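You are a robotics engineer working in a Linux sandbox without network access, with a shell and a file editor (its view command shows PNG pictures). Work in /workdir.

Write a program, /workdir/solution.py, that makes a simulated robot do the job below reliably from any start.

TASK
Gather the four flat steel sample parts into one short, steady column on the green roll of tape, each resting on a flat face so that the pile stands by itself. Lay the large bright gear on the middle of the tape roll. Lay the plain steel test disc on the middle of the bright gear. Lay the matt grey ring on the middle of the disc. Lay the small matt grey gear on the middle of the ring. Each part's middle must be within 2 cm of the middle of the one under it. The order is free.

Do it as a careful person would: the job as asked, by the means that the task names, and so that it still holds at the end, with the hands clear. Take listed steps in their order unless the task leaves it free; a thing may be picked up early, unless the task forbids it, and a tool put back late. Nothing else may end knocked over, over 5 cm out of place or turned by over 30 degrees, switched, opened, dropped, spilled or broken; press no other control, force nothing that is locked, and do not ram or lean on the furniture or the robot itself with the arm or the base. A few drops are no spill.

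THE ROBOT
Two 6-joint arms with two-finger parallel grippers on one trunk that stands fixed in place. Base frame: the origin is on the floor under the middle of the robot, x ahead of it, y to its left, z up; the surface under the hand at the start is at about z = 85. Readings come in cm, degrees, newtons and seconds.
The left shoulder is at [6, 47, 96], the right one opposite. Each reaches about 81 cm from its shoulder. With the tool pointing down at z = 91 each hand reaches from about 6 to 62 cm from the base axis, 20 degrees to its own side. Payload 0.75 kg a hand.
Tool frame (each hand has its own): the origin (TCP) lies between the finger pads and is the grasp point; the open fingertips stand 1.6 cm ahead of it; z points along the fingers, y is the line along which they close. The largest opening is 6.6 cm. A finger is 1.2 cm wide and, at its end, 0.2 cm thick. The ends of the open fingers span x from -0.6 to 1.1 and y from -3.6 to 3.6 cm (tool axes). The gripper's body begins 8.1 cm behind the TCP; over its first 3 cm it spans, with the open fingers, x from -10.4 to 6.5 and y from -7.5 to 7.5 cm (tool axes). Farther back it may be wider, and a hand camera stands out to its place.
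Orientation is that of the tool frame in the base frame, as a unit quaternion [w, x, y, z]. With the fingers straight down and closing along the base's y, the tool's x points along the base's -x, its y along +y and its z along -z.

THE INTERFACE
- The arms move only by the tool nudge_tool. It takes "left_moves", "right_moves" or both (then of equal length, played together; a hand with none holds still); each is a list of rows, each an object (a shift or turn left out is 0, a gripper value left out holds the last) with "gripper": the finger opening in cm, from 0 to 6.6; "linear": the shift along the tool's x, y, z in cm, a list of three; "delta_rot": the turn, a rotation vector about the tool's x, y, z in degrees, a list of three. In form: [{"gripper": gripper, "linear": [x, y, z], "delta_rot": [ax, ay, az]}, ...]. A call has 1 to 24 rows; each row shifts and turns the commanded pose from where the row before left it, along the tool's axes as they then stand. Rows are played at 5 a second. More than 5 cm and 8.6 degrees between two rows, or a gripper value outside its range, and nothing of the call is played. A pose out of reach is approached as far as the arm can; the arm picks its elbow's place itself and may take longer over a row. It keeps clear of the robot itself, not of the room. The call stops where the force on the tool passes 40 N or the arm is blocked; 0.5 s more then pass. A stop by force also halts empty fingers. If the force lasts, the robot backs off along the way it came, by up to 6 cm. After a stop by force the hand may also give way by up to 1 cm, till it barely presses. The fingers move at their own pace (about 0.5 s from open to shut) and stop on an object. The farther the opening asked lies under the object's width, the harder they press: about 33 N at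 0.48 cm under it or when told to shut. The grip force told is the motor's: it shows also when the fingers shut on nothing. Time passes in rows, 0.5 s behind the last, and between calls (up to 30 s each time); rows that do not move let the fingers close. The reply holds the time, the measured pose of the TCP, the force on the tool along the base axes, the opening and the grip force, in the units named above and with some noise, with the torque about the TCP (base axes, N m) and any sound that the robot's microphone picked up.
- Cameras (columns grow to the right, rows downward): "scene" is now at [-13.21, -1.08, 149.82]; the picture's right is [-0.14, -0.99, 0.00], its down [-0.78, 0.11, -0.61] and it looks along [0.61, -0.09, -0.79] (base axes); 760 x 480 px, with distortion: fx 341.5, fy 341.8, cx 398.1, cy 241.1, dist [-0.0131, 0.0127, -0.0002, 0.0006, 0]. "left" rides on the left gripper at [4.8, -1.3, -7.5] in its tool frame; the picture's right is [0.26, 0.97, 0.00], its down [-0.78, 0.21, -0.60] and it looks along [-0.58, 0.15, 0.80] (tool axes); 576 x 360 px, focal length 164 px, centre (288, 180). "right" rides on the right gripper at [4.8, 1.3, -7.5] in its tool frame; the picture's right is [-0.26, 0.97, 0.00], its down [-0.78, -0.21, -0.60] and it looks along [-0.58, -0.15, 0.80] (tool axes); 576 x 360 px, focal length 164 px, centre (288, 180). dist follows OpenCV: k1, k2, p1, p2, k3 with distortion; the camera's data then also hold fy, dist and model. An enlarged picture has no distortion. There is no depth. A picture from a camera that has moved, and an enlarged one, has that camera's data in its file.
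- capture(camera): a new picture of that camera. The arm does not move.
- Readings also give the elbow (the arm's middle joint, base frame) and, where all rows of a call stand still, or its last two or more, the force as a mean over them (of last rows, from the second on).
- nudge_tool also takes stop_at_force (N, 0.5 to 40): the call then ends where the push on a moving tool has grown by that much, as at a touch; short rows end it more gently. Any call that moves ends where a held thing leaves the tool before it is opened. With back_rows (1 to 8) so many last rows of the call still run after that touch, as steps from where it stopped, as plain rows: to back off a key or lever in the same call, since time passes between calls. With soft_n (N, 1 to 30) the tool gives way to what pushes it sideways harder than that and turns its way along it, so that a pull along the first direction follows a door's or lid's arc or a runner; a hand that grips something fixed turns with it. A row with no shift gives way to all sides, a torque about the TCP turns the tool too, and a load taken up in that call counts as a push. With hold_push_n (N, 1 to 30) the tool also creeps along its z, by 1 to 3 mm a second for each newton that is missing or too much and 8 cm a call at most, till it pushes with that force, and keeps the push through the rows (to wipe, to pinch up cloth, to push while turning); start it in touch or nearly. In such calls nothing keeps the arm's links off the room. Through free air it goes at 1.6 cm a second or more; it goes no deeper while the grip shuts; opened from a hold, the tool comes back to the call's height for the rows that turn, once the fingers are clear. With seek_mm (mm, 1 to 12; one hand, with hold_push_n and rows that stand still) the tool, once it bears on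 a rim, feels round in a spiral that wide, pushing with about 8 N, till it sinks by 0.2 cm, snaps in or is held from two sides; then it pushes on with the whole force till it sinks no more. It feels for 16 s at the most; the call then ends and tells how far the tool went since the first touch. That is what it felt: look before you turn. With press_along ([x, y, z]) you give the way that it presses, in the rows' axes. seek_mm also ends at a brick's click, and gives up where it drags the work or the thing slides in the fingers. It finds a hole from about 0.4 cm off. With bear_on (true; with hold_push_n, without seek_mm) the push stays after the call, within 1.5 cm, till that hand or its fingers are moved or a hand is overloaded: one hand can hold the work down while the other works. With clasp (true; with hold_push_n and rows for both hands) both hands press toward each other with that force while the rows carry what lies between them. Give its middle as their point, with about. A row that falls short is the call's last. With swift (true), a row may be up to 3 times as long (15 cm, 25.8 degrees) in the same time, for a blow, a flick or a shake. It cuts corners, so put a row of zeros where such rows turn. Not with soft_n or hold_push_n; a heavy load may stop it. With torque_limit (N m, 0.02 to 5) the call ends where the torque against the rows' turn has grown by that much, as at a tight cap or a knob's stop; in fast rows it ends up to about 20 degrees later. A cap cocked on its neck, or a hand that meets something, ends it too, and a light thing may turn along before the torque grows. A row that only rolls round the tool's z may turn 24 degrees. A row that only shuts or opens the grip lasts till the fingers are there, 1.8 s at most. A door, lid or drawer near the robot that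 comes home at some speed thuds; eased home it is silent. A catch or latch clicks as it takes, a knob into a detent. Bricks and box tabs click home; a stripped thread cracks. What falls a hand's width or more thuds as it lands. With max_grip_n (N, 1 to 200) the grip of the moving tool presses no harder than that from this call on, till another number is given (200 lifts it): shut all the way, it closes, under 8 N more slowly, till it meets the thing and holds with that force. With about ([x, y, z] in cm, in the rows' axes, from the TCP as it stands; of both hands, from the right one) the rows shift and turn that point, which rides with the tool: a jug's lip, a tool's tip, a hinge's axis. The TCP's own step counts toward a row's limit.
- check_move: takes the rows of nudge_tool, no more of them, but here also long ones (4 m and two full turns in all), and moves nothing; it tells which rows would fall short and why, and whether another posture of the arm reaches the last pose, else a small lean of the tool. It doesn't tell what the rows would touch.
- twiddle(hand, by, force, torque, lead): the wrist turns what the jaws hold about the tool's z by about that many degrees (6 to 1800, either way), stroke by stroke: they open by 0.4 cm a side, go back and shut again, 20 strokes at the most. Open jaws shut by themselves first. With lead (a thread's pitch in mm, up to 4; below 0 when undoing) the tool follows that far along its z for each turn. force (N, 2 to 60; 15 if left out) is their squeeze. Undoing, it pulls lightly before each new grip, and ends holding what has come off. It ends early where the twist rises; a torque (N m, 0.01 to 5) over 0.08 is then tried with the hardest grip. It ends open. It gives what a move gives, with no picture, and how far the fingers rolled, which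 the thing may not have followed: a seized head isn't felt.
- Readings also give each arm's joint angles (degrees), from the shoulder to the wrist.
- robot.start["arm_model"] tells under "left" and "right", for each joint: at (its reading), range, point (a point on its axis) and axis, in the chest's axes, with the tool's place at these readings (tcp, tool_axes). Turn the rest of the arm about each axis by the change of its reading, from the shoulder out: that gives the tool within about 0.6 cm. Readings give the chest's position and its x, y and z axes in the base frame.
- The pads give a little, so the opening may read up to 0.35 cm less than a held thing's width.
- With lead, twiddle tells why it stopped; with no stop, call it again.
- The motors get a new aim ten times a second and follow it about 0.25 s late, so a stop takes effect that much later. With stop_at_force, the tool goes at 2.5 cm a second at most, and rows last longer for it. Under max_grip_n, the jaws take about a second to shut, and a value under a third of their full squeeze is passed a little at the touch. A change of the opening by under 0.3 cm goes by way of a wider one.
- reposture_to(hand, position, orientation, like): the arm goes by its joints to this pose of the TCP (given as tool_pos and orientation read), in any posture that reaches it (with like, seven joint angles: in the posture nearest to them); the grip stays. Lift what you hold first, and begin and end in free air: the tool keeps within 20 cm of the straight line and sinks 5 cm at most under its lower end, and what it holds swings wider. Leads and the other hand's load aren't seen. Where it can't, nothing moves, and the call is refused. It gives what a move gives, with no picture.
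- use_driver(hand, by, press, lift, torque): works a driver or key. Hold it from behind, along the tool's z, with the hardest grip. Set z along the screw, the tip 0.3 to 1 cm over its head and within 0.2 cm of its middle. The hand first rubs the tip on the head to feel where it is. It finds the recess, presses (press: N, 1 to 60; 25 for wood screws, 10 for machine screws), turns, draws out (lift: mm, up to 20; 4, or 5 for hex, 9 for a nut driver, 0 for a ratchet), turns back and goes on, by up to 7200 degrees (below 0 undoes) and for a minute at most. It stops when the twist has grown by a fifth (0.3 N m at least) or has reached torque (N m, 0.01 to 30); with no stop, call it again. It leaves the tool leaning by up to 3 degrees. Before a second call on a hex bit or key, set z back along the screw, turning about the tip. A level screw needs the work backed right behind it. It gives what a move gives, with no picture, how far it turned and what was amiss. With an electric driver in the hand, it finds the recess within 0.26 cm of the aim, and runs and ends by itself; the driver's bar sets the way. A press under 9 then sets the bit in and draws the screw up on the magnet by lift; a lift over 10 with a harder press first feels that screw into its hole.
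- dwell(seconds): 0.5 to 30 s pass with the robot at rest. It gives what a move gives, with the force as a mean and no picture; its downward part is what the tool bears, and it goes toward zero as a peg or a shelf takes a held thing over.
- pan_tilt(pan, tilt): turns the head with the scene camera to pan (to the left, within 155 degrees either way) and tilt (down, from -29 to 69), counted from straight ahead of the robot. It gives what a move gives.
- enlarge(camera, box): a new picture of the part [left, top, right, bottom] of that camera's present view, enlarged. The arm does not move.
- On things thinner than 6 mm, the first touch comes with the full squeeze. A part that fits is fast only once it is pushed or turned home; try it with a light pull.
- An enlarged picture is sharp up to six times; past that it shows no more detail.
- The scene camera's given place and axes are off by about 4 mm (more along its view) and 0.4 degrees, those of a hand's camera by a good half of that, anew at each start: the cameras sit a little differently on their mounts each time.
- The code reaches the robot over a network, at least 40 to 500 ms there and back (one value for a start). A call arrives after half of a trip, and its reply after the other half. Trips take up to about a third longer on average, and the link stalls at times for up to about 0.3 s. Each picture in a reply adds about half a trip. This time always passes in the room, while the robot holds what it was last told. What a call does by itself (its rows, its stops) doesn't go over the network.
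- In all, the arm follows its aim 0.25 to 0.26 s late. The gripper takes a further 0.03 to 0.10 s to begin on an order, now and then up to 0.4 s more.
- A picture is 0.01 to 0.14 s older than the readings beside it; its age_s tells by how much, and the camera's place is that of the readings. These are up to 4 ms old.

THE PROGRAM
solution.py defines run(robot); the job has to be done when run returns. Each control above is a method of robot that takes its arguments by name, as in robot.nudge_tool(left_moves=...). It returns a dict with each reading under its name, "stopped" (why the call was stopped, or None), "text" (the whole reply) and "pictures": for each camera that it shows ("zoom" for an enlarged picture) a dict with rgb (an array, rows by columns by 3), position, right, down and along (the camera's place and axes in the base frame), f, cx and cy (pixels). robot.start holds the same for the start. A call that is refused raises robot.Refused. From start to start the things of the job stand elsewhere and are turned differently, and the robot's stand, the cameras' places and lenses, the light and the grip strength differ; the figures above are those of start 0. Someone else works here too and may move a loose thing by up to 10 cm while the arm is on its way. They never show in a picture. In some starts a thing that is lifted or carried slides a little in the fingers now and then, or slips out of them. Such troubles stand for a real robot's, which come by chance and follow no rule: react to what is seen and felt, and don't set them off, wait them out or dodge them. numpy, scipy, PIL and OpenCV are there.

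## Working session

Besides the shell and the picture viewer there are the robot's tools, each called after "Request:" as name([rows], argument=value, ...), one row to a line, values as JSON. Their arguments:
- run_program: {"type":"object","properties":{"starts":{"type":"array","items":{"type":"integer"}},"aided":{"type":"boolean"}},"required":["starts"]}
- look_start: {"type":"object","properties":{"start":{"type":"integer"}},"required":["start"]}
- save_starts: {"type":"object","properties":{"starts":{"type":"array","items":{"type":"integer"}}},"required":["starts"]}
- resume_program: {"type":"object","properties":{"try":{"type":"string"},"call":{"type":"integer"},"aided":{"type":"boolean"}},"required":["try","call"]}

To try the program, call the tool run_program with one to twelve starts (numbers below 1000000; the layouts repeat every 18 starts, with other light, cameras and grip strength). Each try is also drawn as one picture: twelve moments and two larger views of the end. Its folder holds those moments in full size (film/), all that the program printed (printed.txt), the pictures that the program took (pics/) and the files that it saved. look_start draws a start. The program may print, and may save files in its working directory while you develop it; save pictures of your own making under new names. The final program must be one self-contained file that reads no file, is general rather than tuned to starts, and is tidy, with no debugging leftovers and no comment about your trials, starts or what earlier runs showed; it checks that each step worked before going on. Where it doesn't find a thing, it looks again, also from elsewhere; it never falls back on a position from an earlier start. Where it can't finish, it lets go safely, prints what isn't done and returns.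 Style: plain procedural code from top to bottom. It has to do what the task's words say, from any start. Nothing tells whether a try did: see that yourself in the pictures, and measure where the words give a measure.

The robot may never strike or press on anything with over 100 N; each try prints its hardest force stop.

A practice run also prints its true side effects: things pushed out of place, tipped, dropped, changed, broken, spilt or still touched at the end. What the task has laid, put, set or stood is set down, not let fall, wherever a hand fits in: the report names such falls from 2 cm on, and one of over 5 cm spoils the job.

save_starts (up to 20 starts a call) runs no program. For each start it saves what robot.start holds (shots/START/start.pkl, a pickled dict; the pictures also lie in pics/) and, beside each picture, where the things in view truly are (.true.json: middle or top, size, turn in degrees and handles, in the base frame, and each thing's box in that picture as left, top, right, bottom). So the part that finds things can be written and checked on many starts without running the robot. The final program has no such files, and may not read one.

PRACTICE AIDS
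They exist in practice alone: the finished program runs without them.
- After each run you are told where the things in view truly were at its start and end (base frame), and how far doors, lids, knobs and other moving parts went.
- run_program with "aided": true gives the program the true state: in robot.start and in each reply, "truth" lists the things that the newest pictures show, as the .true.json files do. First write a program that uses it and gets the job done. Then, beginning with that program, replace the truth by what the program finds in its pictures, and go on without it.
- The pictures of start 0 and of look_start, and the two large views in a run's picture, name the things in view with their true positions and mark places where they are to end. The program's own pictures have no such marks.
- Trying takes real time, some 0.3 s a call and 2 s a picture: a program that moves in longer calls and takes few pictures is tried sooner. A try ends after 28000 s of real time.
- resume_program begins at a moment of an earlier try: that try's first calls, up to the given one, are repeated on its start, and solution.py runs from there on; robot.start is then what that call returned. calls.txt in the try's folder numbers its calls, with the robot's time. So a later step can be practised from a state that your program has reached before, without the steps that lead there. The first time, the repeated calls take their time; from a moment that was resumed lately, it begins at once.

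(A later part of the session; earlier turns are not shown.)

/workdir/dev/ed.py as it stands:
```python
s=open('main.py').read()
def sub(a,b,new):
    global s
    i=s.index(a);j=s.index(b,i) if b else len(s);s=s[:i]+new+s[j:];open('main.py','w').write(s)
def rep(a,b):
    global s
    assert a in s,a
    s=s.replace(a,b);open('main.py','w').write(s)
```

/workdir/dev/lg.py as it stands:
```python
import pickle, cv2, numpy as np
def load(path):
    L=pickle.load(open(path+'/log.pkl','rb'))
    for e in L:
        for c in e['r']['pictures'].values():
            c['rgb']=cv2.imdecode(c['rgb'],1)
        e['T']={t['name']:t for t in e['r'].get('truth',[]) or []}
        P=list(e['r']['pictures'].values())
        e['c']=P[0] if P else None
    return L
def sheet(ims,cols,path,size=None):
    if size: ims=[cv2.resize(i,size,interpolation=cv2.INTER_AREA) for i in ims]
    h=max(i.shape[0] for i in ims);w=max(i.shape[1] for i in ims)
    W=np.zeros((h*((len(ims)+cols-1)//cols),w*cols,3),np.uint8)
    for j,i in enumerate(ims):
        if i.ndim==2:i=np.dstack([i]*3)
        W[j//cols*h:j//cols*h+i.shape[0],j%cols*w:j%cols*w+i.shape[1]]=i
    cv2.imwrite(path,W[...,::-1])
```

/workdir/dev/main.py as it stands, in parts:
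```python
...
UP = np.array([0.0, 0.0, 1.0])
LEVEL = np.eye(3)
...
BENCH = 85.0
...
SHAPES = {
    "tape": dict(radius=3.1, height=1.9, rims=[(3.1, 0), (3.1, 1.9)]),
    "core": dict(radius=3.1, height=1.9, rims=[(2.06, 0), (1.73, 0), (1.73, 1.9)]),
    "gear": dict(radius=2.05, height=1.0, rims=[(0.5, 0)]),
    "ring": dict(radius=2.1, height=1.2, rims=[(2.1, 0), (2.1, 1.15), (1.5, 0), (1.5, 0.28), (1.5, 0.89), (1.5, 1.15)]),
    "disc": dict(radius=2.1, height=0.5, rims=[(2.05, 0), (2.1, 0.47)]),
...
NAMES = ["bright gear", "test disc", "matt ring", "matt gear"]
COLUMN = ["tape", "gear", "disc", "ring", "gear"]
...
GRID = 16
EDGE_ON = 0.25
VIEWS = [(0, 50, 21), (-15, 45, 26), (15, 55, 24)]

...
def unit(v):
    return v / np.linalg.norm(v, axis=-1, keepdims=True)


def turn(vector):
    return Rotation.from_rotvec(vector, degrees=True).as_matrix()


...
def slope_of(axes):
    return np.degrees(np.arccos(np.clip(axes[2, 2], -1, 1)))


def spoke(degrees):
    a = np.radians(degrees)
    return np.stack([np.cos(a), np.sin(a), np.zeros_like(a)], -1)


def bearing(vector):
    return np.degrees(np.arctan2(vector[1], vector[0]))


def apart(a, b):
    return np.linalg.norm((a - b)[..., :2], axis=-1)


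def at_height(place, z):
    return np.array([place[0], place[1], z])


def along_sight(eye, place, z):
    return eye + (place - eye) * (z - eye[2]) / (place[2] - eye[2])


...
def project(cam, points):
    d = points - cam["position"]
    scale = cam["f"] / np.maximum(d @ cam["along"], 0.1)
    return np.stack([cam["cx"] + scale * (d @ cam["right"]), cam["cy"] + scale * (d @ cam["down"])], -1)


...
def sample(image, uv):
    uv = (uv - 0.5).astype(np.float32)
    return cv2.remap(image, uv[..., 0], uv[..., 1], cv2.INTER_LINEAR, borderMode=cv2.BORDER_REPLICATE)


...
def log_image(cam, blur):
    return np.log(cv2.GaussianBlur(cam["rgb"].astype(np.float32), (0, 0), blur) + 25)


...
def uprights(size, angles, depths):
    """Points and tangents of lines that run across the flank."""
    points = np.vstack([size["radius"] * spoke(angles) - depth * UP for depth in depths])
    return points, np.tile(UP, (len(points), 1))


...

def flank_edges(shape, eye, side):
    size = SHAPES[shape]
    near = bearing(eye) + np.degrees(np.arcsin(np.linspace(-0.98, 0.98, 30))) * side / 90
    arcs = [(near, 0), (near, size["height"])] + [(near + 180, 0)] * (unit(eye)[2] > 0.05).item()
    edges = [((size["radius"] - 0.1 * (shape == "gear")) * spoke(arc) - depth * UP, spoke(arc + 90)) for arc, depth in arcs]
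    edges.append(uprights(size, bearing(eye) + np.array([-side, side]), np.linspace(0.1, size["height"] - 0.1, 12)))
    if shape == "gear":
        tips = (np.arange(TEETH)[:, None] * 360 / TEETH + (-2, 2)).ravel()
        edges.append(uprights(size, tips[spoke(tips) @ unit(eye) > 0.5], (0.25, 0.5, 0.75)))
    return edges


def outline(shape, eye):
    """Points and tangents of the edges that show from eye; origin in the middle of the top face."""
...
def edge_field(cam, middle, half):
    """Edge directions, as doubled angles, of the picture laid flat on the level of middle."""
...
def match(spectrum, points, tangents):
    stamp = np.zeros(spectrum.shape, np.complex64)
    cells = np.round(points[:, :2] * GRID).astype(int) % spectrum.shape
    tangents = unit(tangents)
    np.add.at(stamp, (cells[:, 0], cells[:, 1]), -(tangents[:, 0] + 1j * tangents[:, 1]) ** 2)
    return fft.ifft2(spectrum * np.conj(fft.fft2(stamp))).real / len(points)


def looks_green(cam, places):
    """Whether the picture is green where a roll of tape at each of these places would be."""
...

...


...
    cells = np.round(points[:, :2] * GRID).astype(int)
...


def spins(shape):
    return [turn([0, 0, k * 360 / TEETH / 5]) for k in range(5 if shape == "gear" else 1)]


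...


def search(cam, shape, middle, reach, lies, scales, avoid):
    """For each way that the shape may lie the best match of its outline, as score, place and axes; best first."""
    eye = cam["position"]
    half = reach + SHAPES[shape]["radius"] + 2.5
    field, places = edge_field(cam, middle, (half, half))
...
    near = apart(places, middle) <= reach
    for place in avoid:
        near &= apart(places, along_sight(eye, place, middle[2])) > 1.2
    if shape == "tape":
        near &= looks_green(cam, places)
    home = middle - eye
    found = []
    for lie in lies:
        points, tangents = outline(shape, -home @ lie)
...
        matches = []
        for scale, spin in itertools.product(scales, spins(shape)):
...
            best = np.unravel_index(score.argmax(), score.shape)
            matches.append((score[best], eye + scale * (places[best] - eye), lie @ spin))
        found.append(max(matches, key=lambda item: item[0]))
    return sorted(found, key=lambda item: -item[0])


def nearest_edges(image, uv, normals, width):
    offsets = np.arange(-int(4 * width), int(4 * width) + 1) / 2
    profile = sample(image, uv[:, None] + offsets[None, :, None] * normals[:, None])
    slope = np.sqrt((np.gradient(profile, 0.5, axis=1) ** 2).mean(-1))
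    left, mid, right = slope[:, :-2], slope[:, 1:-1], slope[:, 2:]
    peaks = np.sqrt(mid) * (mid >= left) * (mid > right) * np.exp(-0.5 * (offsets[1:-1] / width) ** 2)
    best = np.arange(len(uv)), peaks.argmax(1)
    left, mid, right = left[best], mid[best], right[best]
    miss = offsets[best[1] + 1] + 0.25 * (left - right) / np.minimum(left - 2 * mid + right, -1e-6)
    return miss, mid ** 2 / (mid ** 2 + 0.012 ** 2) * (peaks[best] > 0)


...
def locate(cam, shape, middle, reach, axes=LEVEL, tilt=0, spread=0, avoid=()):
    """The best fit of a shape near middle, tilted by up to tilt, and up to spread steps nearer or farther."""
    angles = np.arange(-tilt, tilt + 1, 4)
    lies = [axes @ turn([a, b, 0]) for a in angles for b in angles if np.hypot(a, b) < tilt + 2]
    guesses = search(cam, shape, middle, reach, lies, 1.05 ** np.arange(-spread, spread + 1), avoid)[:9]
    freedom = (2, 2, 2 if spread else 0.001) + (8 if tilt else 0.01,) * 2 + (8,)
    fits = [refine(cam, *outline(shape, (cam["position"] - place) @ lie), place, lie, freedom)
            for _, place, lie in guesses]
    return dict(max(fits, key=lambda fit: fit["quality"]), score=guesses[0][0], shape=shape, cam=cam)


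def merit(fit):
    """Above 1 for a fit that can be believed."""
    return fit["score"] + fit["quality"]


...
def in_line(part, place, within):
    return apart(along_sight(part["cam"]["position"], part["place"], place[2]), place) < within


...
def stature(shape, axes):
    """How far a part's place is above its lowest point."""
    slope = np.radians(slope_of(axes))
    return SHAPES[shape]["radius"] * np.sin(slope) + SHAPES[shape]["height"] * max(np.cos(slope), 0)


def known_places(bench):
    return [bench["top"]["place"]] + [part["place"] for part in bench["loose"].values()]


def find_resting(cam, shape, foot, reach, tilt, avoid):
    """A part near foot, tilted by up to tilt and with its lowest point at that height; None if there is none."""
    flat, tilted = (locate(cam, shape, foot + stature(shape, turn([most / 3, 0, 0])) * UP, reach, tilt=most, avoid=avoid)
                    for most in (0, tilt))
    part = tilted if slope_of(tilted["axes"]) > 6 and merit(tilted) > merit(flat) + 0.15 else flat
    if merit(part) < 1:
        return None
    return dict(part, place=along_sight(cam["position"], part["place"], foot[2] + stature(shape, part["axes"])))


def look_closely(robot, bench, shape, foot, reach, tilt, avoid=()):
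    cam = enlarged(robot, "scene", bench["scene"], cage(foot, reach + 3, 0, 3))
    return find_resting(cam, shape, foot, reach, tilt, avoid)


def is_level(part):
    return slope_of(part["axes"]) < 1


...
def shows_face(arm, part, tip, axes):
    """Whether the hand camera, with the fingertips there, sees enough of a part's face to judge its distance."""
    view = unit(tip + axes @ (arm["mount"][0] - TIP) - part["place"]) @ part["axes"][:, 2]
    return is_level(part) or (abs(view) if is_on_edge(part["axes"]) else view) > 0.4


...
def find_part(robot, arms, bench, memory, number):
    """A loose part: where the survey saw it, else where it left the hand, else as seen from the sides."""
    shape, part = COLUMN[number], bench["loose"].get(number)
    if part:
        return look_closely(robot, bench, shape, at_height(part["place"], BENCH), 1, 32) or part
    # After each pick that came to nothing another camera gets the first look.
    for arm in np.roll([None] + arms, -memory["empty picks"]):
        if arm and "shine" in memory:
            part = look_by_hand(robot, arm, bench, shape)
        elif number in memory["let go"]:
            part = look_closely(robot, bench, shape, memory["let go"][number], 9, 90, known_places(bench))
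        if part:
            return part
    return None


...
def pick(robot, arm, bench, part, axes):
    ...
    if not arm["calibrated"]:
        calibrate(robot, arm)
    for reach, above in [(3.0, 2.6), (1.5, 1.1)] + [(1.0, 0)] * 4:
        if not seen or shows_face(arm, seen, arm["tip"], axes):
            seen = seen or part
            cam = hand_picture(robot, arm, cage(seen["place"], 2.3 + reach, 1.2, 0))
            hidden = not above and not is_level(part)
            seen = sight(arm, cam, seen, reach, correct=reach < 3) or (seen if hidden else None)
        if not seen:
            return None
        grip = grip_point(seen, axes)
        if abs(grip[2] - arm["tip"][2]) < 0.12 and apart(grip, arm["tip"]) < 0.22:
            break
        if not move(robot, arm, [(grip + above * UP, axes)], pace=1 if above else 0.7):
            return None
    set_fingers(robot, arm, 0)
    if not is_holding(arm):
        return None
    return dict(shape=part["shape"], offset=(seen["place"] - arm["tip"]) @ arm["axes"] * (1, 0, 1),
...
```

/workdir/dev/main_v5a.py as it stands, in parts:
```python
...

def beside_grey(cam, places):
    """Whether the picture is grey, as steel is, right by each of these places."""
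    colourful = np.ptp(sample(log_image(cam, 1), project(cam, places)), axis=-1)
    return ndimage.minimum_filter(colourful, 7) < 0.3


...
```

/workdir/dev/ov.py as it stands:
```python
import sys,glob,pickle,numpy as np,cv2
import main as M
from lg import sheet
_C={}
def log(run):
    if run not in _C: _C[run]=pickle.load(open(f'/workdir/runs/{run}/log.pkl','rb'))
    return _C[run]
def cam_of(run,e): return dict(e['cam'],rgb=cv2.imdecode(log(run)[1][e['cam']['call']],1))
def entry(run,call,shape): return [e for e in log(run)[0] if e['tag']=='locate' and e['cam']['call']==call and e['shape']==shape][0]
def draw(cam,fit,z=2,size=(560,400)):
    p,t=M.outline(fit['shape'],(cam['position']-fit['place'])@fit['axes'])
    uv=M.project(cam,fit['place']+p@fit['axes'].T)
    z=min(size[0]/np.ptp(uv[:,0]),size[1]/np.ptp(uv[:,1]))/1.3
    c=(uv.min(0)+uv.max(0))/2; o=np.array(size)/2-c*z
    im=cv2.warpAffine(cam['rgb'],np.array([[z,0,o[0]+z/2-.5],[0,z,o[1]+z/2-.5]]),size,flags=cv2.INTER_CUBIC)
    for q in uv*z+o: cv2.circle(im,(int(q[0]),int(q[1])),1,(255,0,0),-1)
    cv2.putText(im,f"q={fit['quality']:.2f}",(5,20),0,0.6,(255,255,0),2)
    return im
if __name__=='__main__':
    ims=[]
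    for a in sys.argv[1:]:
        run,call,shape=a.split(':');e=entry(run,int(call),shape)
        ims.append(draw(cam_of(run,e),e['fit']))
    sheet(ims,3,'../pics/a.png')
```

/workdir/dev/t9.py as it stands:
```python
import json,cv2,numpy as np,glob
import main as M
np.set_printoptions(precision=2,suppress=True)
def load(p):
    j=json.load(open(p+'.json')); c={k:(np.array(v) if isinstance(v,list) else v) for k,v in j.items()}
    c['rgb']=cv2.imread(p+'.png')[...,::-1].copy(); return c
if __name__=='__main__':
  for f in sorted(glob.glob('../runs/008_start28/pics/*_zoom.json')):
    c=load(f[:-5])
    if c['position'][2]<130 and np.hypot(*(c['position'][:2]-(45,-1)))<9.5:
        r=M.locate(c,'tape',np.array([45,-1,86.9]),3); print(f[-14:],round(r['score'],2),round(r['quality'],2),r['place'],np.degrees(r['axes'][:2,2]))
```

View /workdir/pics/a.png

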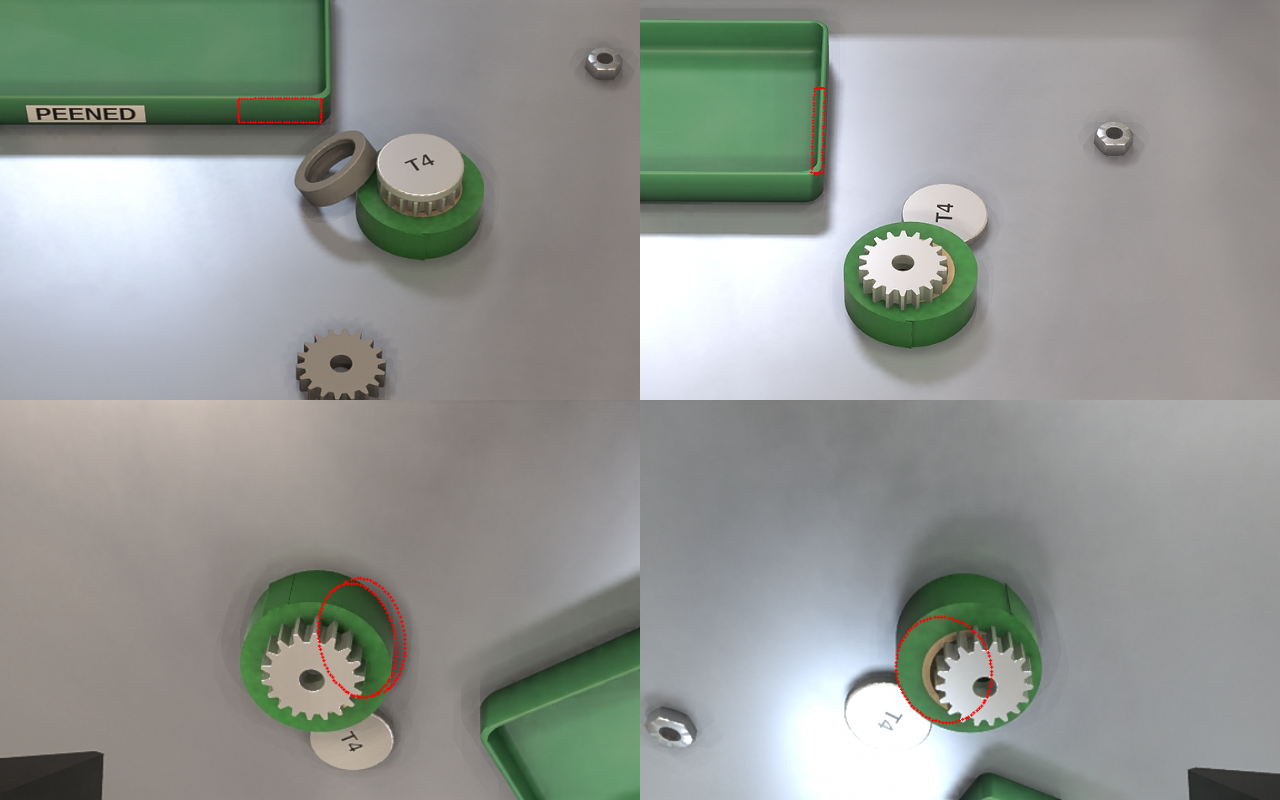

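```bash
cd /workdir/dev; cat > e9.py <<'EOF'
from ed import *
sub('def beside_grey(', 'def spins(', '''def looks_grey(cam, places):
    """Whether the picture is grey, as steel is, at each of these places."""
    return np.ptp(sample(log_image(cam, 1), project(cam, places)), axis=-1) < 0.3


def covers(mask, points):
    """For each cell whether most of the points, laid out from there, fall on the mask."""
    cells = np.round(points[:, :2] * GRID).astype(int)
    return np.sum([np.roll(mask, -cell, (0, 1)) for cell in cells], 0, dtype=np.uint8) > 0.6 * len(points)


''')
sub('def search(', 'def nearest_edges(', '''def cast_flat(points, home, scale):
    """Points round scale * home, cast along their sight lines onto the level of home. The eye is the origin."""
    rays = scale * home + points
    return rays * home[2] / rays[..., 2:] - home


def search(cam, shape, middle, reach, lies, scales, avoid):
    """For each way that the shape may lie the best match of its outline, as score, place and axes; best first."""
    eye = cam["position"]
    half = reach + SHAPES[shape]["radius"] + 2.5
    field, places = edge_field(cam, middle, (half, half))
    steel = looks_grey(cam, places) | (shape not in COLUMN[1:])
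    spectrum = fft.fft2(field * ndimage.maximum_filter(steel, 7))
    body = 1.6 * spoke(np.arange(0, 360, 30)) - SHAPES[shape]["height"] / 2 * UP
    near = apart(places, middle) <= reach
    for place in avoid:
        near &= apart(places, along_sight(eye, place, middle[2])) > 1.2
    if shape == "tape":
        near &= looks_green(cam, places)
    home = middle - eye
    found = []
    for lie in lies:
        points, tangents = outline(shape, -home @ lie)
        possible = near & covers(steel, cast_flat(body @ lie.T, home, 1))
        matches = []
        for scale, spin in itertools.product(scales, spins(shape)):
            flat = cast_flat(np.stack([points, points + 0.01 * tangents]) @ (lie @ spin).T, home, scale)
            score = match(spectrum, flat[0], flat[1] - flat[0]) * possible
            best = np.unravel_index(score.argmax(), score.shape)
            matches.append((score[best], eye + scale * (places[best] - eye), lie @ spin))
        found.append(max(matches, key=lambda item: item[0]))
    return sorted(found, key=lambda item: -item[0])


''')
EOF
python3 e9.py; cat > t26.py <<'EOF'
# all logged wide searches (head and hand), replayed
import glob,time,sys,os
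from ov import *
from ov import _C
from multiprocessing import Pool
np.set_printoptions(precision=1,suppress=True,linewidth=200)
def job(r):
    cv2.setNumThreads(1);out=[];seen=set()
    for e in log(r)[0]:
        if e['tag']=='locate' and e['reach'] in (9,4.5) and e.get('k',{}).get('tilt')==0 and e['truth']:
            T=e['truth']
            if not all(n in T for n in M.NAMES): continue
            src='head' if e['reach']==9 else 'L' if e['cam']['position'][1]>e['middle'][1] else 'R'
            key=str([T[n]['centre'] for n in M.NAMES])+src
            if key in seen: continue
            seen.add(key)
            c=cam_of(r,e);t=time.time();av=e['k'].get('avoid',())
            g=M.locate(c,e['shape'],e['middle'],e['reach'],avoid=av)
            f=M.locate(c,e['shape'],M.at_height(e['middle'],85+M.stature(e['shape'],M.turn([30,0,0]))),e['reach'],tilt=90,avoid=av)
            def err(f):
                mid=f['place']-f['axes'][:,2]*M.SHAPES[e['shape']]['height']/2
                return min((M.apart(np.array(T[n]['centre']),M.along_sight(c['position'],mid,T[n]['centre'][2])),T[n]['tilt']) for n in M.NAMES if e['shape'] in n)
            out.append((f"{r}:{c['call']} {src:4} {e['shape']} flat m={M.merit(g):.2f} e={err(g)[0]:.1f} | any s={f['score']:.2f} m={M.merit(f):.2f} e={err(f)[0]:.1f} sl {M.slope_of(f['axes']):.0f} true {err(f)[1]} t={time.time()-t:.0f}",draw(c,f if M.merit(f)>M.merit(g)+.15 else g,size=(160,130))))
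    _C.clear();return out
R=[r.split('/')[-1] for p in sys.argv[1:] for r in sorted(glob.glob(f'../runs/{p}_*')) if os.path.exists(r+'/log.pkl')]
O=sum(Pool(2).map(job,R,1),[])
for o in O: print(o[0])
sheet([o[1] for o in O],8,'../pics/a.png')
EOF
time python3 t26.py 023 029 012 013 014; grep -h "^PICK (" ../runs/0[12]*/printed.txt | sed 's/.*, //; s/)//' | sort -n | awk '{a[NR]=$1} END{print NR,a[1],a[3],a[int(NR*.05)],a[int(NR/2)],a[int(NR*.95)],a[NR-2],a[NR]}'
```

```text
023_start60:36 head gear flat m=0.34 e=0.7 | any s=0.57 m=1.24 e=0.7 sl 33 true 33 t=19
023_start62:35 head gear flat m=0.31 e=3.1 | any s=0.61 m=0.88 e=8.6 sl 73 true 35 t=19
023_start62:39 L    gear flat m=0.41 e=1.1 | any s=0.53 m=1.13 e=0.9 sl 36 true 35 t=10
023_start62:118 head disc flat m=0.88 e=1.0 | any s=0.60 m=1.03 e=9.0 sl 86 true 0 t=5
023_start64:34 head gear flat m=0.33 e=1.3 | any s=0.62 m=0.91 e=8.1 sl 83 true 90 t=20
023_start64:38 L    gear flat m=0.48 e=1.4 | any s=0.37 m=0.86 e=0.7 sl 91 true 90 t=9
023_start64:43 R    gear flat m=0.41 e=1.9 | any s=0.47 m=1.04 e=0.9 sl 90 true 90 t=9
023_start66:36 head gear flat m=0.45 e=0.6 | any s=0.61 m=1.24 e=1.1 sl 31 true 31 t=19
029_start60:35 head gear flat m=0.33 e=0.9 | any s=0.57 m=0.87 e=9.3 sl 74 true 39 t=19
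029_start60:39 L    gear flat m=0.31 e=0.9 | any s=0.60 m=1.17 e=0.9 sl 39 true 39 t=9
029_start60:163 head ring flat m=0.47 e=0.8 | any s=0.75 m=1.41 e=0.7 sl 36 true 37 t=5
029_start60:184 L    ring flat m=0.62 e=0.4 | any s=0.48 m=0.70 e=0.6 sl 29 true 37 t=3
029_start60:189 R    ring flat m=0.32 e=1.9 | any s=0.35 m=0.68 e=0.3 sl 49 true 37 t=3
029_start60:298 head gear flat m=0.35 e=2.6 | any s=0.47 m=1.04 e=2.1 sl 59 true 31 t=20
029_start62:35 head gear flat m=0.29 e=2.0 | any s=0.58 m=0.98 e=1.1 sl 50 true 45 t=19
029_start62:39 L    gear flat m=0.30 e=1.0 | any s=0.67 m=1.36 e=0.9 sl 45 true 45 t=9
029_start62:112 head disc flat m=0.87 e=1.0 | any s=0.57 m=1.11 e=7.9 sl 42 true 0 t=5
029_start62:126 L    disc flat m=0.87 e=0.8 | any s=0.47 m=0.90 e=0.9 sl 3 true 0 t=2
029_start62:131 R    disc flat m=0.69 e=0.8 | any s=0.52 m=0.79 e=1.0 sl 6 true 0 t=2
029_start64:38 head gear flat m=0.28 e=2.0 | any s=0.62 m=0.88 e=8.8 sl 85 true 37 t=18
029_start64:42 L    gear flat m=0.30 e=3.1 | any s=0.51 m=1.11 e=0.8 sl 38 true 37 t=9
029_start64:63 head gear flat m=0.40 e=1.6 | any s=0.61 m=0.93 e=6.4 sl 91 true 34 t=17
029_start64:67 L    gear flat m=0.36 e=0.9 | any s=0.44 m=0.94 e=0.7 sl 36 true 34 t=8
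029_start64:72 R    gear flat m=0.34 e=2.5 | any s=0.48 m=1.03 e=0.9 sl 35 true 34 t=9
029_start64:176 head disc flat m=0.42 e=1.0 | any s=0.70 m=1.37 e=0.8 sl 29 true 29 t=5
029_start64:278 head ring flat m=0.37 e=2.9 | any s=0.76 m=1.33 e=5.6 sl 46 true 31 t=5
029_start64:299 L    ring flat m=0.53 e=0.8 | any s=0.63 m=1.19 e=0.7 sl 31 true 31 t=2
029_start68:34 head gear flat m=0.33 e=0.6 | any s=0.60 m=0.86 e=8.6 sl 79 true 32 t=18
029_start68:38 L    gear flat m=0.35 e=0.3 | any s=0.50 m=0.99 e=0.3 sl 33 true 32 t=8
029_start68:43 R    gear flat m=0.37 e=2.2 | any s=0.42 m=0.98 e=0.5 sl 31 true 32 t=8
029_start68:260 head ring flat m=0.43 e=0.4 | any s=0.74 m=1.31 e=0.5 sl 29 true 29 t=5
029_start68:281 L    ring flat m=0.46 e=0.3 | any s=0.60 m=1.08 e=0.6 sl 26 true 29 t=3
012_start22:107 head disc flat m=0.84 e=0.7 | any s=0.97 m=1.66 e=0.0 sl 35 true 29 t=5
012_start24:115 head ring flat m=0.48 e=0.4 | any s=0.60 m=1.10 e=0.4 sl 91 true 90 t=5
012_start25:32 head gear flat m=0.40 e=0.3 | any s=0.80 m=1.50 e=0.5 sl 39 true 40 t=18
012_start25:151 head disc flat m=0.73 e=0.2 | any s=0.78 m=1.38 e=0.6 sl 30 true 29 t=5
012_start26:35 head gear flat m=0.45 e=0.7 | any s=0.64 m=1.39 e=0.5 sl 23 true 24 t=17
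012_start26:180 head ring flat m=0.77 e=0.5 | any s=0.93 m=1.65 e=0.5 sl 31 true 32 t=5
012_start26:199 head ring flat m=0.73 e=0.5 | any s=0.87 m=1.60 e=0.5 sl 31 true 32 t=5
013_start24:57 head gear flat m=1.61 e=0.5 | any s=0.82 m=1.53 e=0.5 sl 1 true 0 t=17
014_start37:35 head gear flat m=0.61 e=0.4 | any s=0.67 m=1.32 e=0.3 sl 10 true 10 t=17
258 -0.95 -0.74 -0.68 -0.02 0.5 0.77 1.0
real	3m34.563s
user	6m52.348s
sys	0m0.753s
```

View /workdir/pics/a.png

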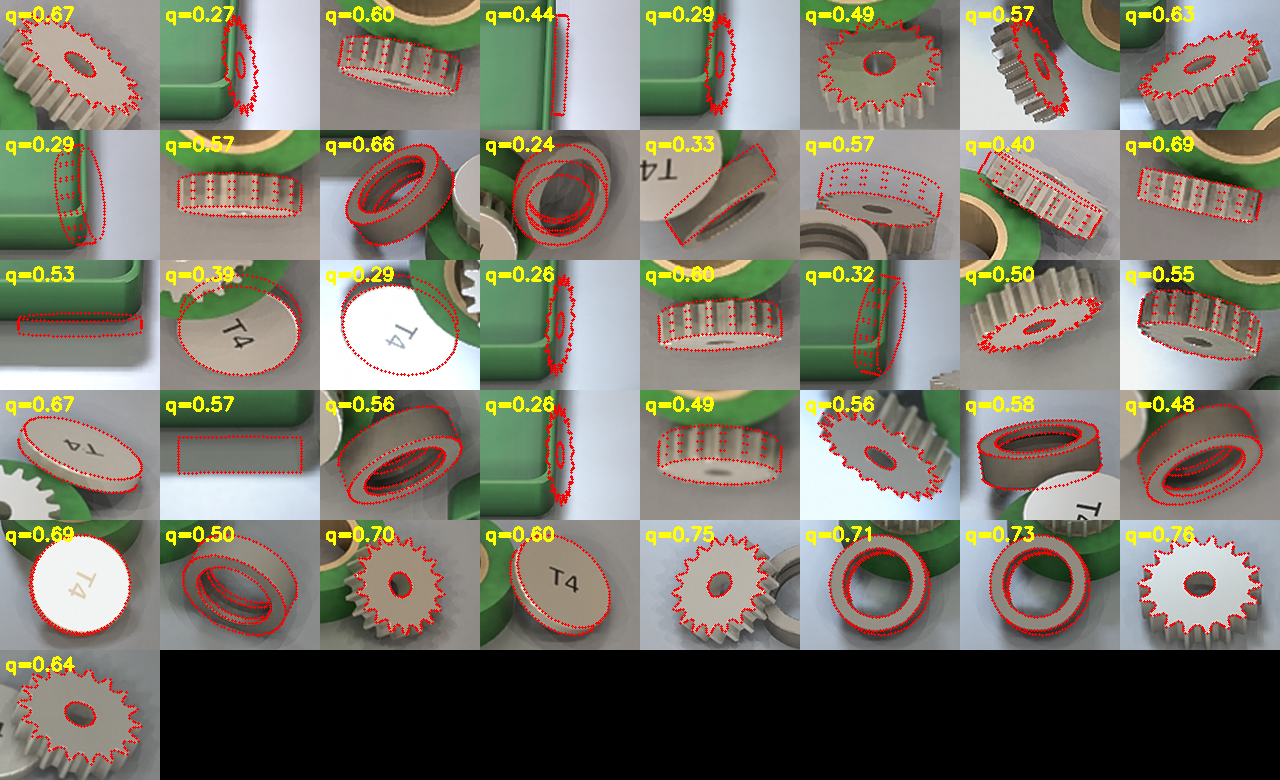

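```bash
cd /workdir/dev; cat > e10.py <<'EOF'
from ed import *
rep('''    guesses = search(cam, shape, middle, reach, lies,''','''    if reach > 5:
        # In a wide area any two straight edges would pass for a part seen edge-on.
        lies = [lie for lie in lies if abs(unit(cam["position"] - middle) @ lie[:, 2]) > FACE_ON]
    guesses = search(cam, shape, middle, reach, lies,''')
rep("EDGE_ON = 0.25\n","EDGE_ON, FACE_ON = 0.25, 0.4\n")
rep("else view) > 0.4","else view) > FACE_ON")
sub('    flat, tilted = (locate(', '    return dict(part, place=along_sight(cam["position"], part["place"], foot', '''    flat = locate(cam, shape, foot + stature(shape, LEVEL) * UP, reach, avoid=avoid)
    tilted = locate(cam, shape, foot + stature(shape, turn([tilt / 3, 0, 0])) * UP, reach, tilt=tilt, avoid=avoid)
    part = tilted if slope_of(tilted["axes"]) > 6 and merit(tilted) > merit(flat) + 0.15 else flat
    half_hidden = part is flat and any(in_line(part, place, 6) for place in avoid)
    if merit(part) < (0.8 if half_hidden else 0.95):
        return None
''')
rep('''        if not seen:
            return None
        grip =''','''        if not seen or seen["place"][2] < part["place"][2] - 1.4:
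            return None
        grip =''')
sub('def flank_edges(', '    edges.append(uprights(size, bearing(eye) + np.array([-side, side]), np.linspace', '''def flank_edges(shape, eye, side):
    size = SHAPES[shape]
    radius = size["radius"] - 0.1 * (shape == "gear")
    near = bearing(eye) + np.degrees(np.arcsin(np.linspace(-0.98, 0.98, 30))) * side / 90
    arcs = [(near, 0), (near, size["height"])] + ([(near + 180, 0)] if unit(eye)[2] > 0.05 else [])
    edges = [(radius * spoke(arc) - depth * UP, spoke(arc + 90)) for arc, depth in arcs]
''')
EOF
python3 e10.py; time python3 t26.py 023 029 012 013 014 | grep head; cat > t27.py <<'EOF'
import glob,sys,os
from ov import *
from ov import _C
np.set_printoptions(precision=2,suppress=True,linewidth=200)
U=[]
for r in [r.split('/')[-1] for p in sys.argv[1:] for r in sorted(glob.glob(f'../runs/{p}_*')) if os.path.exists(r+'/log.pkl')]:
    u=np.array([np.r_[e['up']-M.FRICTION_LAG,e['down']+M.FRICTION_LAG][[0,1,2,4,6,7,8,10]] for e in log(r)[0] if e['tag']=='move']);_C.clear()
    print(r,np.median(u,0),abs(u).max(0));U.append(u)
print(np.percentile(np.vstack(U),[0,1,5,50,95,99,100],axis=0))
EOF
python3 t27.py 013 014 029
```

```text
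023_start60:36 head gear flat m=0.34 e=0.7 | any s=0.57 m=1.25 e=0.7 sl 33 true 33 t=11
023_start62:35 head gear flat m=0.31 e=3.1 | any s=0.43 m=0.71 e=7.9 sl 79 true 35 t=11
023_start62:118 head disc flat m=0.88 e=1.0 | any s=0.45 m=0.80 e=1.0 sl 2 true 0 t=3
023_start64:34 head gear flat m=0.33 e=1.3 | any s=0.48 m=1.03 e=0.8 sl 90 true 90 t=11
023_start66:36 head gear flat m=0.45 e=0.6 | any s=0.38 m=0.96 e=0.1 sl 71 true 31 t=12
029_start60:35 head gear flat m=0.33 e=0.9 | any s=0.39 m=0.69 e=8.8 sl 84 true 39 t=12
029_start60:163 head ring flat m=0.47 e=0.8 | any s=0.75 m=1.41 e=0.7 sl 36 true 37 t=4
029_start60:298 head gear flat m=0.35 e=2.6 | any s=0.36 m=0.62 e=2.5 sl 61 true 0 t=12
029_start62:35 head gear flat m=0.29 e=2.0 | any s=0.40 m=0.66 e=7.9 sl 81 true 45 t=13
029_start62:112 head disc flat m=0.87 e=1.0 | any s=0.48 m=0.84 e=0.9 sl 4 true 0 t=4
029_start64:38 head gear flat m=0.28 e=2.0 | any s=0.39 m=0.67 e=9.1 sl 69 true 37 t=11
029_start64:63 head gear flat m=0.40 e=1.6 | any s=0.39 m=0.66 e=6.9 sl 67 true 34 t=13
029_start64:176 head disc flat m=0.42 e=1.0 | any s=0.55 m=1.22 e=0.8 sl 29 true 29 t=3
029_start64:278 head ring flat m=0.37 e=2.9 | any s=0.45 m=0.81 e=1.9 sl 67 true 31 t=3
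029_start68:34 head gear flat m=0.33 e=0.6 | any s=0.40 m=0.70 e=8.3 sl 75 true 32 t=11
029_start68:260 head ring flat m=0.43 e=0.4 | any s=0.48 m=0.80 e=1.8 sl 66 true 29 t=4
012_start22:107 head disc flat m=0.84 e=0.7 | any s=0.97 m=1.66 e=0.0 sl 35 true 29 t=3
012_start24:115 head ring flat m=0.48 e=0.4 | any s=0.60 m=1.10 e=0.4 sl 91 true 90 t=3
012_start25:32 head gear flat m=0.40 e=0.3 | any s=0.80 m=1.50 e=0.5 sl 39 true 40 t=12
012_start25:151 head disc flat m=0.73 e=0.2 | any s=0.78 m=1.38 e=0.6 sl 30 true 29 t=3
012_start26:35 head gear flat m=0.45 e=0.7 | any s=0.64 m=1.39 e=0.5 sl 23 true 24 t=11
012_start26:180 head ring flat m=0.77 e=0.5 | any s=0.93 m=1.65 e=0.5 sl 31 true 32 t=3
012_start26:199 head ring flat m=0.73 e=0.5 | any s=0.87 m=1.60 e=0.5 sl 31 true 32 t=3
013_start24:57 head gear flat m=1.61 e=0.5 | any s=0.82 m=1.53 e=0.5 sl 1 true 0 t=11
014_start37:35 head gear flat m=0.61 e=0.4 | any s=0.67 m=1.32 e=0.3 sl 10 true 10 t=12
013_start18 [ 0.16  0.15  0.46 -0.59  0.16 -0.23  0.6  -1.28] [0.31 1.25 1.05 1.77 0.48 0.48 1.1  2.81]
013_start24 [-0.1  -0.15  0.09  0.56  0.12 -0.14  0.33  0.94] [0.29 0.6  0.79 1.36 0.44 0.31 1.07 1.37]
013_start28 [-0.06 -0.05  0.05  0.07  0.13 -0.31  0.13  0.13] [0.18 0.64 0.48 0.56 0.39 0.6  0.38 0.54]
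014_start30 [-0.12  0.14 -0.1  -0.05  0.04  0.21  0.21 -0.08] [0.36 1.07 0.32 0.43 0.25 0.37 0.43 0.53]
014_start31 [-0.18  0.02 -0.28  0.25  0.02  0.03 -0.29  0.55] [0.45 0.59 0.58 0.5  0.35 0.22 0.69 0.81]
014_start32 [-0.06 -0.05 -0.12 -0.04  0.17 -0.12  0.04  0.17] [0.21 0.76 0.33 0.17 0.46 0.39 0.19 0.38]
014_start33 [-0.32  1.57 -0.51  0.64  0.19  0.32 -0.36  0.81] [0.7  2.2  0.92 1.55 0.63 1.15 0.64 1.11]
014_start34 [-0.03 -0.03 -0.12  0.2   0.14 -0.07  0.08  0.15] [0.16 0.39 0.26 0.4  0.3  0.24 0.21 0.42]
014_start35 [-0.19 -0.05 -0.2   0.08  0.11  0.15 -0.26  0.3 ] [0.26 0.44 0.55 0.22 0.39 0.3  0.47 0.7 ]
014_start36 [ 0.09  0.09  0.04  0.05  0.04 -0.13 -0.    0.12] [0.65 1.83 0.67 1.21 0.71 0.31 1.35 0.8 ]
014_start37 [ 0.02  1.76 -0.59  0.92  0.51  0.73 -0.61  0.8 ] [0.2  2.16 0.9  1.56 0.96 1.54 0.88 1.02]
014_start38 [ 0.05 -0.15 -0.04  0.17  0.07 -0.14  0.07  0.06] [0.14 0.55 0.27 0.32 0.2  0.31 0.21 0.63]
014_start39 [ 0.05  0.   -0.02  0.22  0.16  0.03 -0.09  0.06] [0.42 1.64 0.93 1.55 0.49 0.53 0.93 0.62]
014_start40 [-0.02  0.    0.01 -0.01  0.13 -0.12  0.2   0.18] [0.22 0.53 0.61 0.28 0.34 0.42 0.39 0.53]
014_start41 [ 0.01  0.    0.04  0.    0.16 -0.05  0.02  0.03] [0.29 1.62 0.56 0.95 0.73 0.57 0.46 0.95]
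029_start60 [-0.14  0.37 -0.22  0.79  0.43  0.07 -0.08  0.84] [0.53 1.79 1.1  1.37 1.27 1.25 1.15 1.62]
029_start62 [-0.01 -0.04  0.    0.01  0.21 -0.02  0.    0.15] [1.43 0.58 0.66 0.44 2.03 0.3  0.77 0.51]
029_start64 [ 0.   -0.35  0.63  0.47 -0.09 -0.29  0.69  0.1 ] [0.69 1.28 2.69 1.44 1.02 0.69 1.58 0.94]
029_start68 [-0.    0.37 -0.22  0.73  0.28  0.02 -0.15  0.45] [0.38 2.73 1.33 1.78 0.73 1.37 1.61 1.45]
[[-1.43 -1.07 -1.33 -1.77 -1.02 -0.84 -1.61 -2.81]
 [-0.73 -0.86 -1.07 -1.33 -0.85 -0.67 -1.29 -1.95]
 [-0.45 -0.56 -0.78 -0.29 -0.23 -0.48 -0.8  -0.47]
 [-0.03  0.02 -0.06  0.2   0.14 -0.05  0.02  0.22]
 [ 0.2   1.84  0.8   1.25  0.77  0.74  0.95  1.2 ]
 [ 0.33  2.41  1.21  1.51  1.46  1.21  1.2   1.42]
 [ 0.65  2.73  2.69  1.78  2.03  1.54  1.58  1.62]]
real	2m43.855s
user	5m15.367s
sys	0m0.667s
```

```bash
cd /workdir/dev; cat > e11.py <<'EOF'
from ed import *
rep("    if reach > 5:\n        # In a wide","    if reach > 7:\n        # In a wide")
rep('''    return [bench["top"]["place"]] + [part["place"] for part in bench["loose"].values()]''',
'''    column = np.linspace(bench["top"]["place"], bench["tape"], len(bench["pile"]) + 1)
    return list(column) + [part["place"] for part in bench["loose"].values()]''')
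rep('''def is_level(part):''','''def look_by_head(robot, bench, shape, foot):
    """Look for a part in any pose, round the tape and round the place where it left the hand."""
    parts = [look_closely(robot, bench, shape, middle, reach, 90, known_places(bench))
             for middle, reach in ((at_height(bench["tape"], BENCH), 6.5), (foot, 9))]
    return max(filter(None, parts), key=merit, default=None)


def is_level(part):''')
rep('''look_closely(robot, bench, shape, memory["let go"][number], 9, 90, known_places(bench))''','''look_by_head(robot, bench, shape, memory["let go"][number])''')
EOF
python3 e11.py; cat > t28.py <<'EOF'
# head searches round the tape, replayed; also for shapes that are NOT there
import glob,time,sys,os
from ov import *
from ov import _C
from multiprocessing import Pool
np.set_printoptions(precision=1,suppress=True,linewidth=200)
def job(r):
    cv2.setNumThreads(1);out=[];seen=set()
    for e in log(r)[0]:
        if e['tag']=='locate' and e['shape']=='tape' and e['reach']==1: tape=e['fit']['place']
        if e['tag']=='bench': pile=e['pile']
        if e['tag']=='locate' and e['reach']==9 and e.get('k',{}).get('tilt')==0 and e['truth']:
            T=e['truth'];key=str([T[n]['centre'] for n in M.NAMES])
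            if key in seen: continue
            seen.add(key)
            c=cam_of(r,e);av=list(e['k'].get('avoid',()));av+=list(np.linspace(av[0],tape,len(pile)+1))
            mid0=M.at_height(tape,85+M.stature(e['shape'],M.turn([30,0,0])))
            f=M.locate(c,e['shape'],mid0,6.5,tilt=90,avoid=av)
            true=T[M.NAMES[min(len(pile),3)]];tc=np.array(true['centre'])
            g=M.locate(c,e['shape'],mid0,6.5,tilt=90,avoid=av+[tc]+list(tc+1.5*M.spoke(np.arange(0,360,45)))+list(tc+2.6*M.spoke(np.arange(0,360,30))))
            mid=f['place']-f['axes'][:,2]*M.SHAPES[e['shape']]['height']/2
            out.append((f"{r}:{c['call']} {e['shape']} m={M.merit(f):.2f} e={M.apart(tc,M.along_sight(c['position'],mid,tc[2])):.1f} sl {M.slope_of(f['axes']):.0f} true {true['tilt']} d={M.apart(f['place'],tape):.1f} | best elsewhere {M.merit(g):.2f} d={M.apart(g['place'],tape):.1f}",draw(c,g,size=(160,130))))
    _C.clear();return out
R=[r.split('/')[-1] for p in sys.argv[1:] for r in sorted(glob.glob(f'../runs/{p}_*')) if os.path.exists(r+'/log.pkl')]
O=sum(Pool(2).map(job,R,1),[])
for o in O: print(o[0])
sheet([o[1] for o in O],8,'../pics/a.png')
EOF
time python3 t28.py 023 029 012 013 014
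```

```text
023_start60:36 gear m=1.26 e=0.7 sl 33 true 33 d=5.0 | best elsewhere 0.72 d=6.5
023_start62:35 gear m=1.21 e=1.0 sl 35 true 35 d=4.6 | best elsewhere 0.74 d=6.6
023_start62:118 disc m=0.78 e=5.8 sl 91 true 0 d=6.4 | best elsewhere 0.88 d=6.5
023_start64:34 gear m=1.04 e=0.8 sl 90 true 90 d=4.6 | best elsewhere 0.72 d=6.5
023_start66:36 gear m=1.16 e=1.1 sl 31 true 31 d=4.9 | best elsewhere 0.66 d=3.9
029_start60:35 gear m=1.02 e=0.7 sl 39 true 39 d=4.6 | best elsewhere 0.67 d=6.5
029_start60:163 ring m=1.45 e=0.7 sl 36 true 37 d=4.7 | best elsewhere 0.74 d=6.5
029_start60:298 gear m=1.07 e=2.1 sl 59 true 31 d=6.4 | best elsewhere 0.62 d=2.8
029_start62:35 gear m=1.08 e=1.0 sl 45 true 45 d=4.4 | best elsewhere 0.69 d=6.4
029_start62:112 disc m=0.80 e=5.8 sl 93 true 0 d=6.6 | best elsewhere 0.81 d=6.7
029_start64:38 gear m=1.00 e=0.8 sl 38 true 37 d=4.8 | best elsewhere 0.70 d=6.4
029_start64:63 gear m=0.98 e=0.8 sl 38 true 34 d=4.8 | best elsewhere 0.63 d=6.5
029_start64:176 disc m=1.35 e=0.8 sl 29 true 29 d=5.0 | best elsewhere 0.83 d=3.7
029_start64:278 ring m=1.37 e=0.9 sl 30 true 31 d=5.2 | best elsewhere 0.85 d=6.2
029_start68:34 gear m=1.04 e=1.7 sl 63 true 32 d=6.3 | best elsewhere 0.72 d=6.6
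029_start68:260 ring m=1.46 e=0.4 sl 28 true 29 d=5.1 | best elsewhere 0.92 d=6.6
012_start22:107 disc m=1.53 e=0.1 sl 33 true 29 d=5.1 | best elsewhere 0.88 d=6.5
012_start24:115 ring m=1.08 e=0.4 sl 89 true 90 d=6.4 | best elsewhere 0.75 d=6.0
012_start25:32 gear m=1.43 e=0.5 sl 40 true 40 d=4.5 | best elsewhere 0.81 d=6.6
012_start25:151 disc m=1.39 e=0.6 sl 30 true 29 d=4.9 | best elsewhere 0.92 d=6.4
012_start26:35 gear m=0.50 e=14.6 sl 50 true 24 d=4.7 | best elsewhere 0.50 d=4.7
012_start26:180 ring m=1.59 e=0.5 sl 32 true 32 d=5.1 | best elsewhere 0.72 d=6.0
012_start26:199 ring m=1.58 e=0.5 sl 31 true 32 d=5.1 | best elsewhere 0.85 d=6.0
013_start24:57 gear m=0.65 e=15.6 sl 77 true 0 d=6.3 | best elsewhere 0.65 d=6.3
014_start37:35 gear m=0.70 e=18.3 sl 73 true 10 d=6.5 | best elsewhere 0.70 d=6.5
real	4m18.888s
user	8m6.240s
sys	0m1.227s
```

```bash
cd /workdir/dev; sed -i 's/BENCH), 6.5), (foot, 9))/BENCH), 5.6), (foot, 9))/' main.py; cat bench1.py | head -50; cat bench2.py | head -40; (time python3 bench1.py main gear,disc,ring,tape) 2>&1 | tail -25
```

```text
# refit all logged hand-camera sightings with perturbed priors; report disagreement
import glob,random,sys,importlib
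from ov import *
from collections import defaultdict
from multiprocessing import Pool
M=importlib.import_module(sys.argv[1]); shapes=sys.argv[2].split(',')
np.set_printoptions(precision=2,suppress=True,linewidth=200)
def job(r):
    cv2.setNumThreads(1)
    out=[];L=log(r)[0];rng=np.random.default_rng(0)
    tapecalls={e['cam']['call'] for e in L if e['tag']=='locate' and e['shape']=='tape' and e['loose']}
    for e in L:
        if e['tag']!='locate' or not e['loose'] or e['fit']['quality']<0.3 or e['shape'] not in shapes: continue
        if rng.random()>0.4 and e['reach']<2.9: continue
        c=cam_of(r,e);f=e['fit'];fits=[]
        for k in range(3):
            d=rng.uniform(-1,1,3)*(0.45*e['reach'],0.45*e['reach'],0.15*e['reach']);t=M.turn(np.r_[rng.uniform(-4,4,2),0])
            fits.append(M.locate(c,e['shape'],f['place']+d,e['reach'],t@f['axes'],*((8,2) if e['reach']>2.9 else (4,1))))
        b=max(fits,key=lambda x:x['quality'])
        kind=e['shape']+(' held' if e['shape']!='tape' and e['cam']['call'] in tapecalls else ' far' if e['reach']>2.9 else '')
        for x in fits: out.append((kind,r,e['cam']['call'],x['quality'],np.linalg.norm(x['place']-b['place']),np.degrees(np.arccos(min(1,x['axes'][:,2]@b['axes'][:,2]))),np.linalg.norm(x['place']-f['place']),np.degrees(np.arccos(min(1,x['axes'][:,2]@f['axes'][:,2])))))
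    _C.clear();return out
from ov import _C
R=[r.split('/')[-1] for r in sorted(glob.glob('../runs/00[679]_*'))]
O=sum(Pool(2).map(job,R),[])
for k in sorted({o[0] for o in O}):
    A=np.array([o[3:] for o in O if o[0]==k]);print(k.ljust(10),len(A),'q',np.percentile(A[:,0],[0,2,50]),'d',np.percentile(A[:,1],[90,99,100]),'tilt',np.percentile(A[:,2],[90,99,100]),'vs old',np.percentile(A[:,3],[50,99]),np.percentile(A[:,4],[50,99]),'bad',((A[:,1]>.3)|(A[:,2]>3)).sum())
print([f'{o[1]}:{o[2]}:{o[0]} {o[3]:.2f} {o[4]:.1f} {o[5]:.0f}' for o in O if o[4]>.3 or o[5]>3][:20])
# replay all logged bench surveys
import glob,sys,json,re
from t9 import *
from ov import log,_C
from multiprocessing import Pool
from collections import defaultdict
np.set_printoptions(linewidth=200)
N=['insulating tape','bright gear','test disc','matt ring','matt gear']
class Fake:
    def __init__(s,f): s.f=list(f)
    def pan_tilt(s,**k): pass
    def capture(s,**k): return dict(pictures=dict(scene=load(s.f.pop(0)[:-5])))
    def enlarge(s,**k): return dict(pictures=dict(zoom=load(s.f.pop(0)[:-5])))
def job(r):
    cv2.setNumThreads(1);out=[]
    F=sorted(f for f in glob.glob(f'../runs/{r}/pics/*.json') if 'true' not in f)
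    B=[e for e in log(r)[0] if e['tag']=='bench'];_C.clear()
    I=[i for i,f in enumerate(F) if f.endswith('scene.json') and i>3 and len(F)>i+4 and all('zoom' in g for g in F[i+1:i+5])]
    if len(I)!=len(B): print(r,len(I),len(B));return []
    for i,b in zip(I,B):
        T=b['truth'];tp=np.array(T[N[0]]['centre']);found=[]
        for k,y in enumerate((24,-3,-30)): found+=M.scan(load(F[i+1+k][:-5]),np.array([42,y,85]),(24,30))
        good=[t['quality'] for t in found if t['shape']=='tape' and M.apart(t['place'],tp)<2]
        out.append(('tape true',max(good,default=0),r,i));out.append(('tape false',max([t['quality'] for t in found if t['shape']=='tape' and M.apart(t['place'],tp)>=2],default=0),r,i))
        out.append(('n tape',sum(t['shape']=='tape' for t in found),r,i))
        if not good: continue
        place=max([t for t in found if t['shape']=='tape'],key=lambda t:t['quality'])['place']
        cam=load(F[i+4][:-5]);tape=M.locate(cam,'tape',place,1);out.append(('tape zoom',tape['quality'],r,i))
        n=sum(T[N[k]]['centre'][2]>87 and M.apart(np.array(T[N[k]]['centre']),tp)<3.2 for k in range(1,5))
        for k in range(5):
            if k==0: t=M.locate(cam,'core',tape['place'],.3)
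            else: t=M.locate(cam,M.COLUMN[k],tape['place']+M.HEIGHTS[1:k+1].sum()*M.UP,3)
            out.append((f'pile{n} opt{k}',t['score']+t['quality']-0.05*M.apart(t['place'],tape['place']),r,i))
        parts=[p for p in M.distinct_parts(found) if not M.in_line(p,tape['place']+2*M.UP,3.5)]
        for k in range(n+1,5):
            c=np.array(T[N[k]]['centre']);m=[p for p in parts if p['shape']==M.COLUMN[k] and M.apart(p['place'],c)<2]
            if T[N[k]]['tilt'] in (0,180): out.append(('loose '+N[k],m[0]['score'] if m else 0,r,i));out.append(('loose q '+N[k],m[0]['quality'] if m else 0,r,i))
            parts=[p for p in parts if not any(p is q for q in m)]
        out.append(('spurious',len(parts),r,i))
    return out
disc       180 q [0.64 0.67 0.76] d [0.01 0.1  0.11] tilt [0.12 0.7  1.04] vs old [0.02 0.17] [0.16 1.89] bad 0
disc far   93 q [0.49 0.5  0.58] d [0.08 0.24 0.28] tilt [1.79 3.99 6.16] vs old [0.06 0.32] [1.34 6.58] bad 4
disc held  84 q [0.63 0.63 0.71] d [0.01 0.02 0.02] tilt [1.6  2.43 2.43] vs old [0.01 0.32] [0.  5.3] bad 0
gear       207 q [0.67 0.69 0.76] d [0.   0.01 0.03] tilt [0.04 0.08 0.16] vs old [0.   0.01] [0.01 0.07] bad 0
gear far   153 q [0.53 0.55 0.69] d [0.03 0.06 0.06] tilt [0.37 0.8  0.93] vs old [0.01 0.06] [0.16 0.86] bad 0
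gear held  183 q [0.52 0.59 0.69] d [0.01 0.03 0.04] tilt [2.5  3.   3.05] vs old [0.   0.02] [0.7  3.02] bad 1
ring       147 q [0.63 0.64 0.72] d [0.   0.01 0.01] tilt [0.05 0.07 0.09] vs old [0.06 0.49] [0.38 4.57] bad 0
ring far   84 q [0.6  0.6  0.67] d [0.01 0.02 0.02] tilt [0.12 0.16 0.18] vs old [0.06 0.14] [0.43 1.29] bad 0
ring held  69 q [0.42 0.51 0.63] d [0.01 0.17 0.27] tilt [1.99 4.77 6.3 ] vs old [0.06 0.54] [0.77 5.01] bad 3
tape       195 q [0.7  0.71 0.79] d [0.   0.01 0.01] tilt [0.06 0.09 0.11] vs old [0.   0.01] [0.06 0.79] bad 0
tape far   219 q [0.3  0.65 0.74] d [0.   0.01 2.19] tilt [0.09 0.27 7.47] vs old [0.01 0.02] [0.11 0.81] bad 1
['006_start15:101:tape far 0.30 2.2 7', '006_start17:127:ring held 0.57 0.1 4', '006_start17:127:ring held 0.58 0.1 4', '006_start8:49:gear held 0.66 0.0 3', '006_start8:59:disc far 0.52 0.1 3', '007_start20:124:ring held 0.42 0.3 6', '007_start22:77:disc far 0.55 0.3 6', '007_start22:77:disc far 0.56 0.1 3', '007_start26:38:disc far 0.49 0.1 4']

real	2m24.456s
user	4m24.520s
sys	0m5.693s
```

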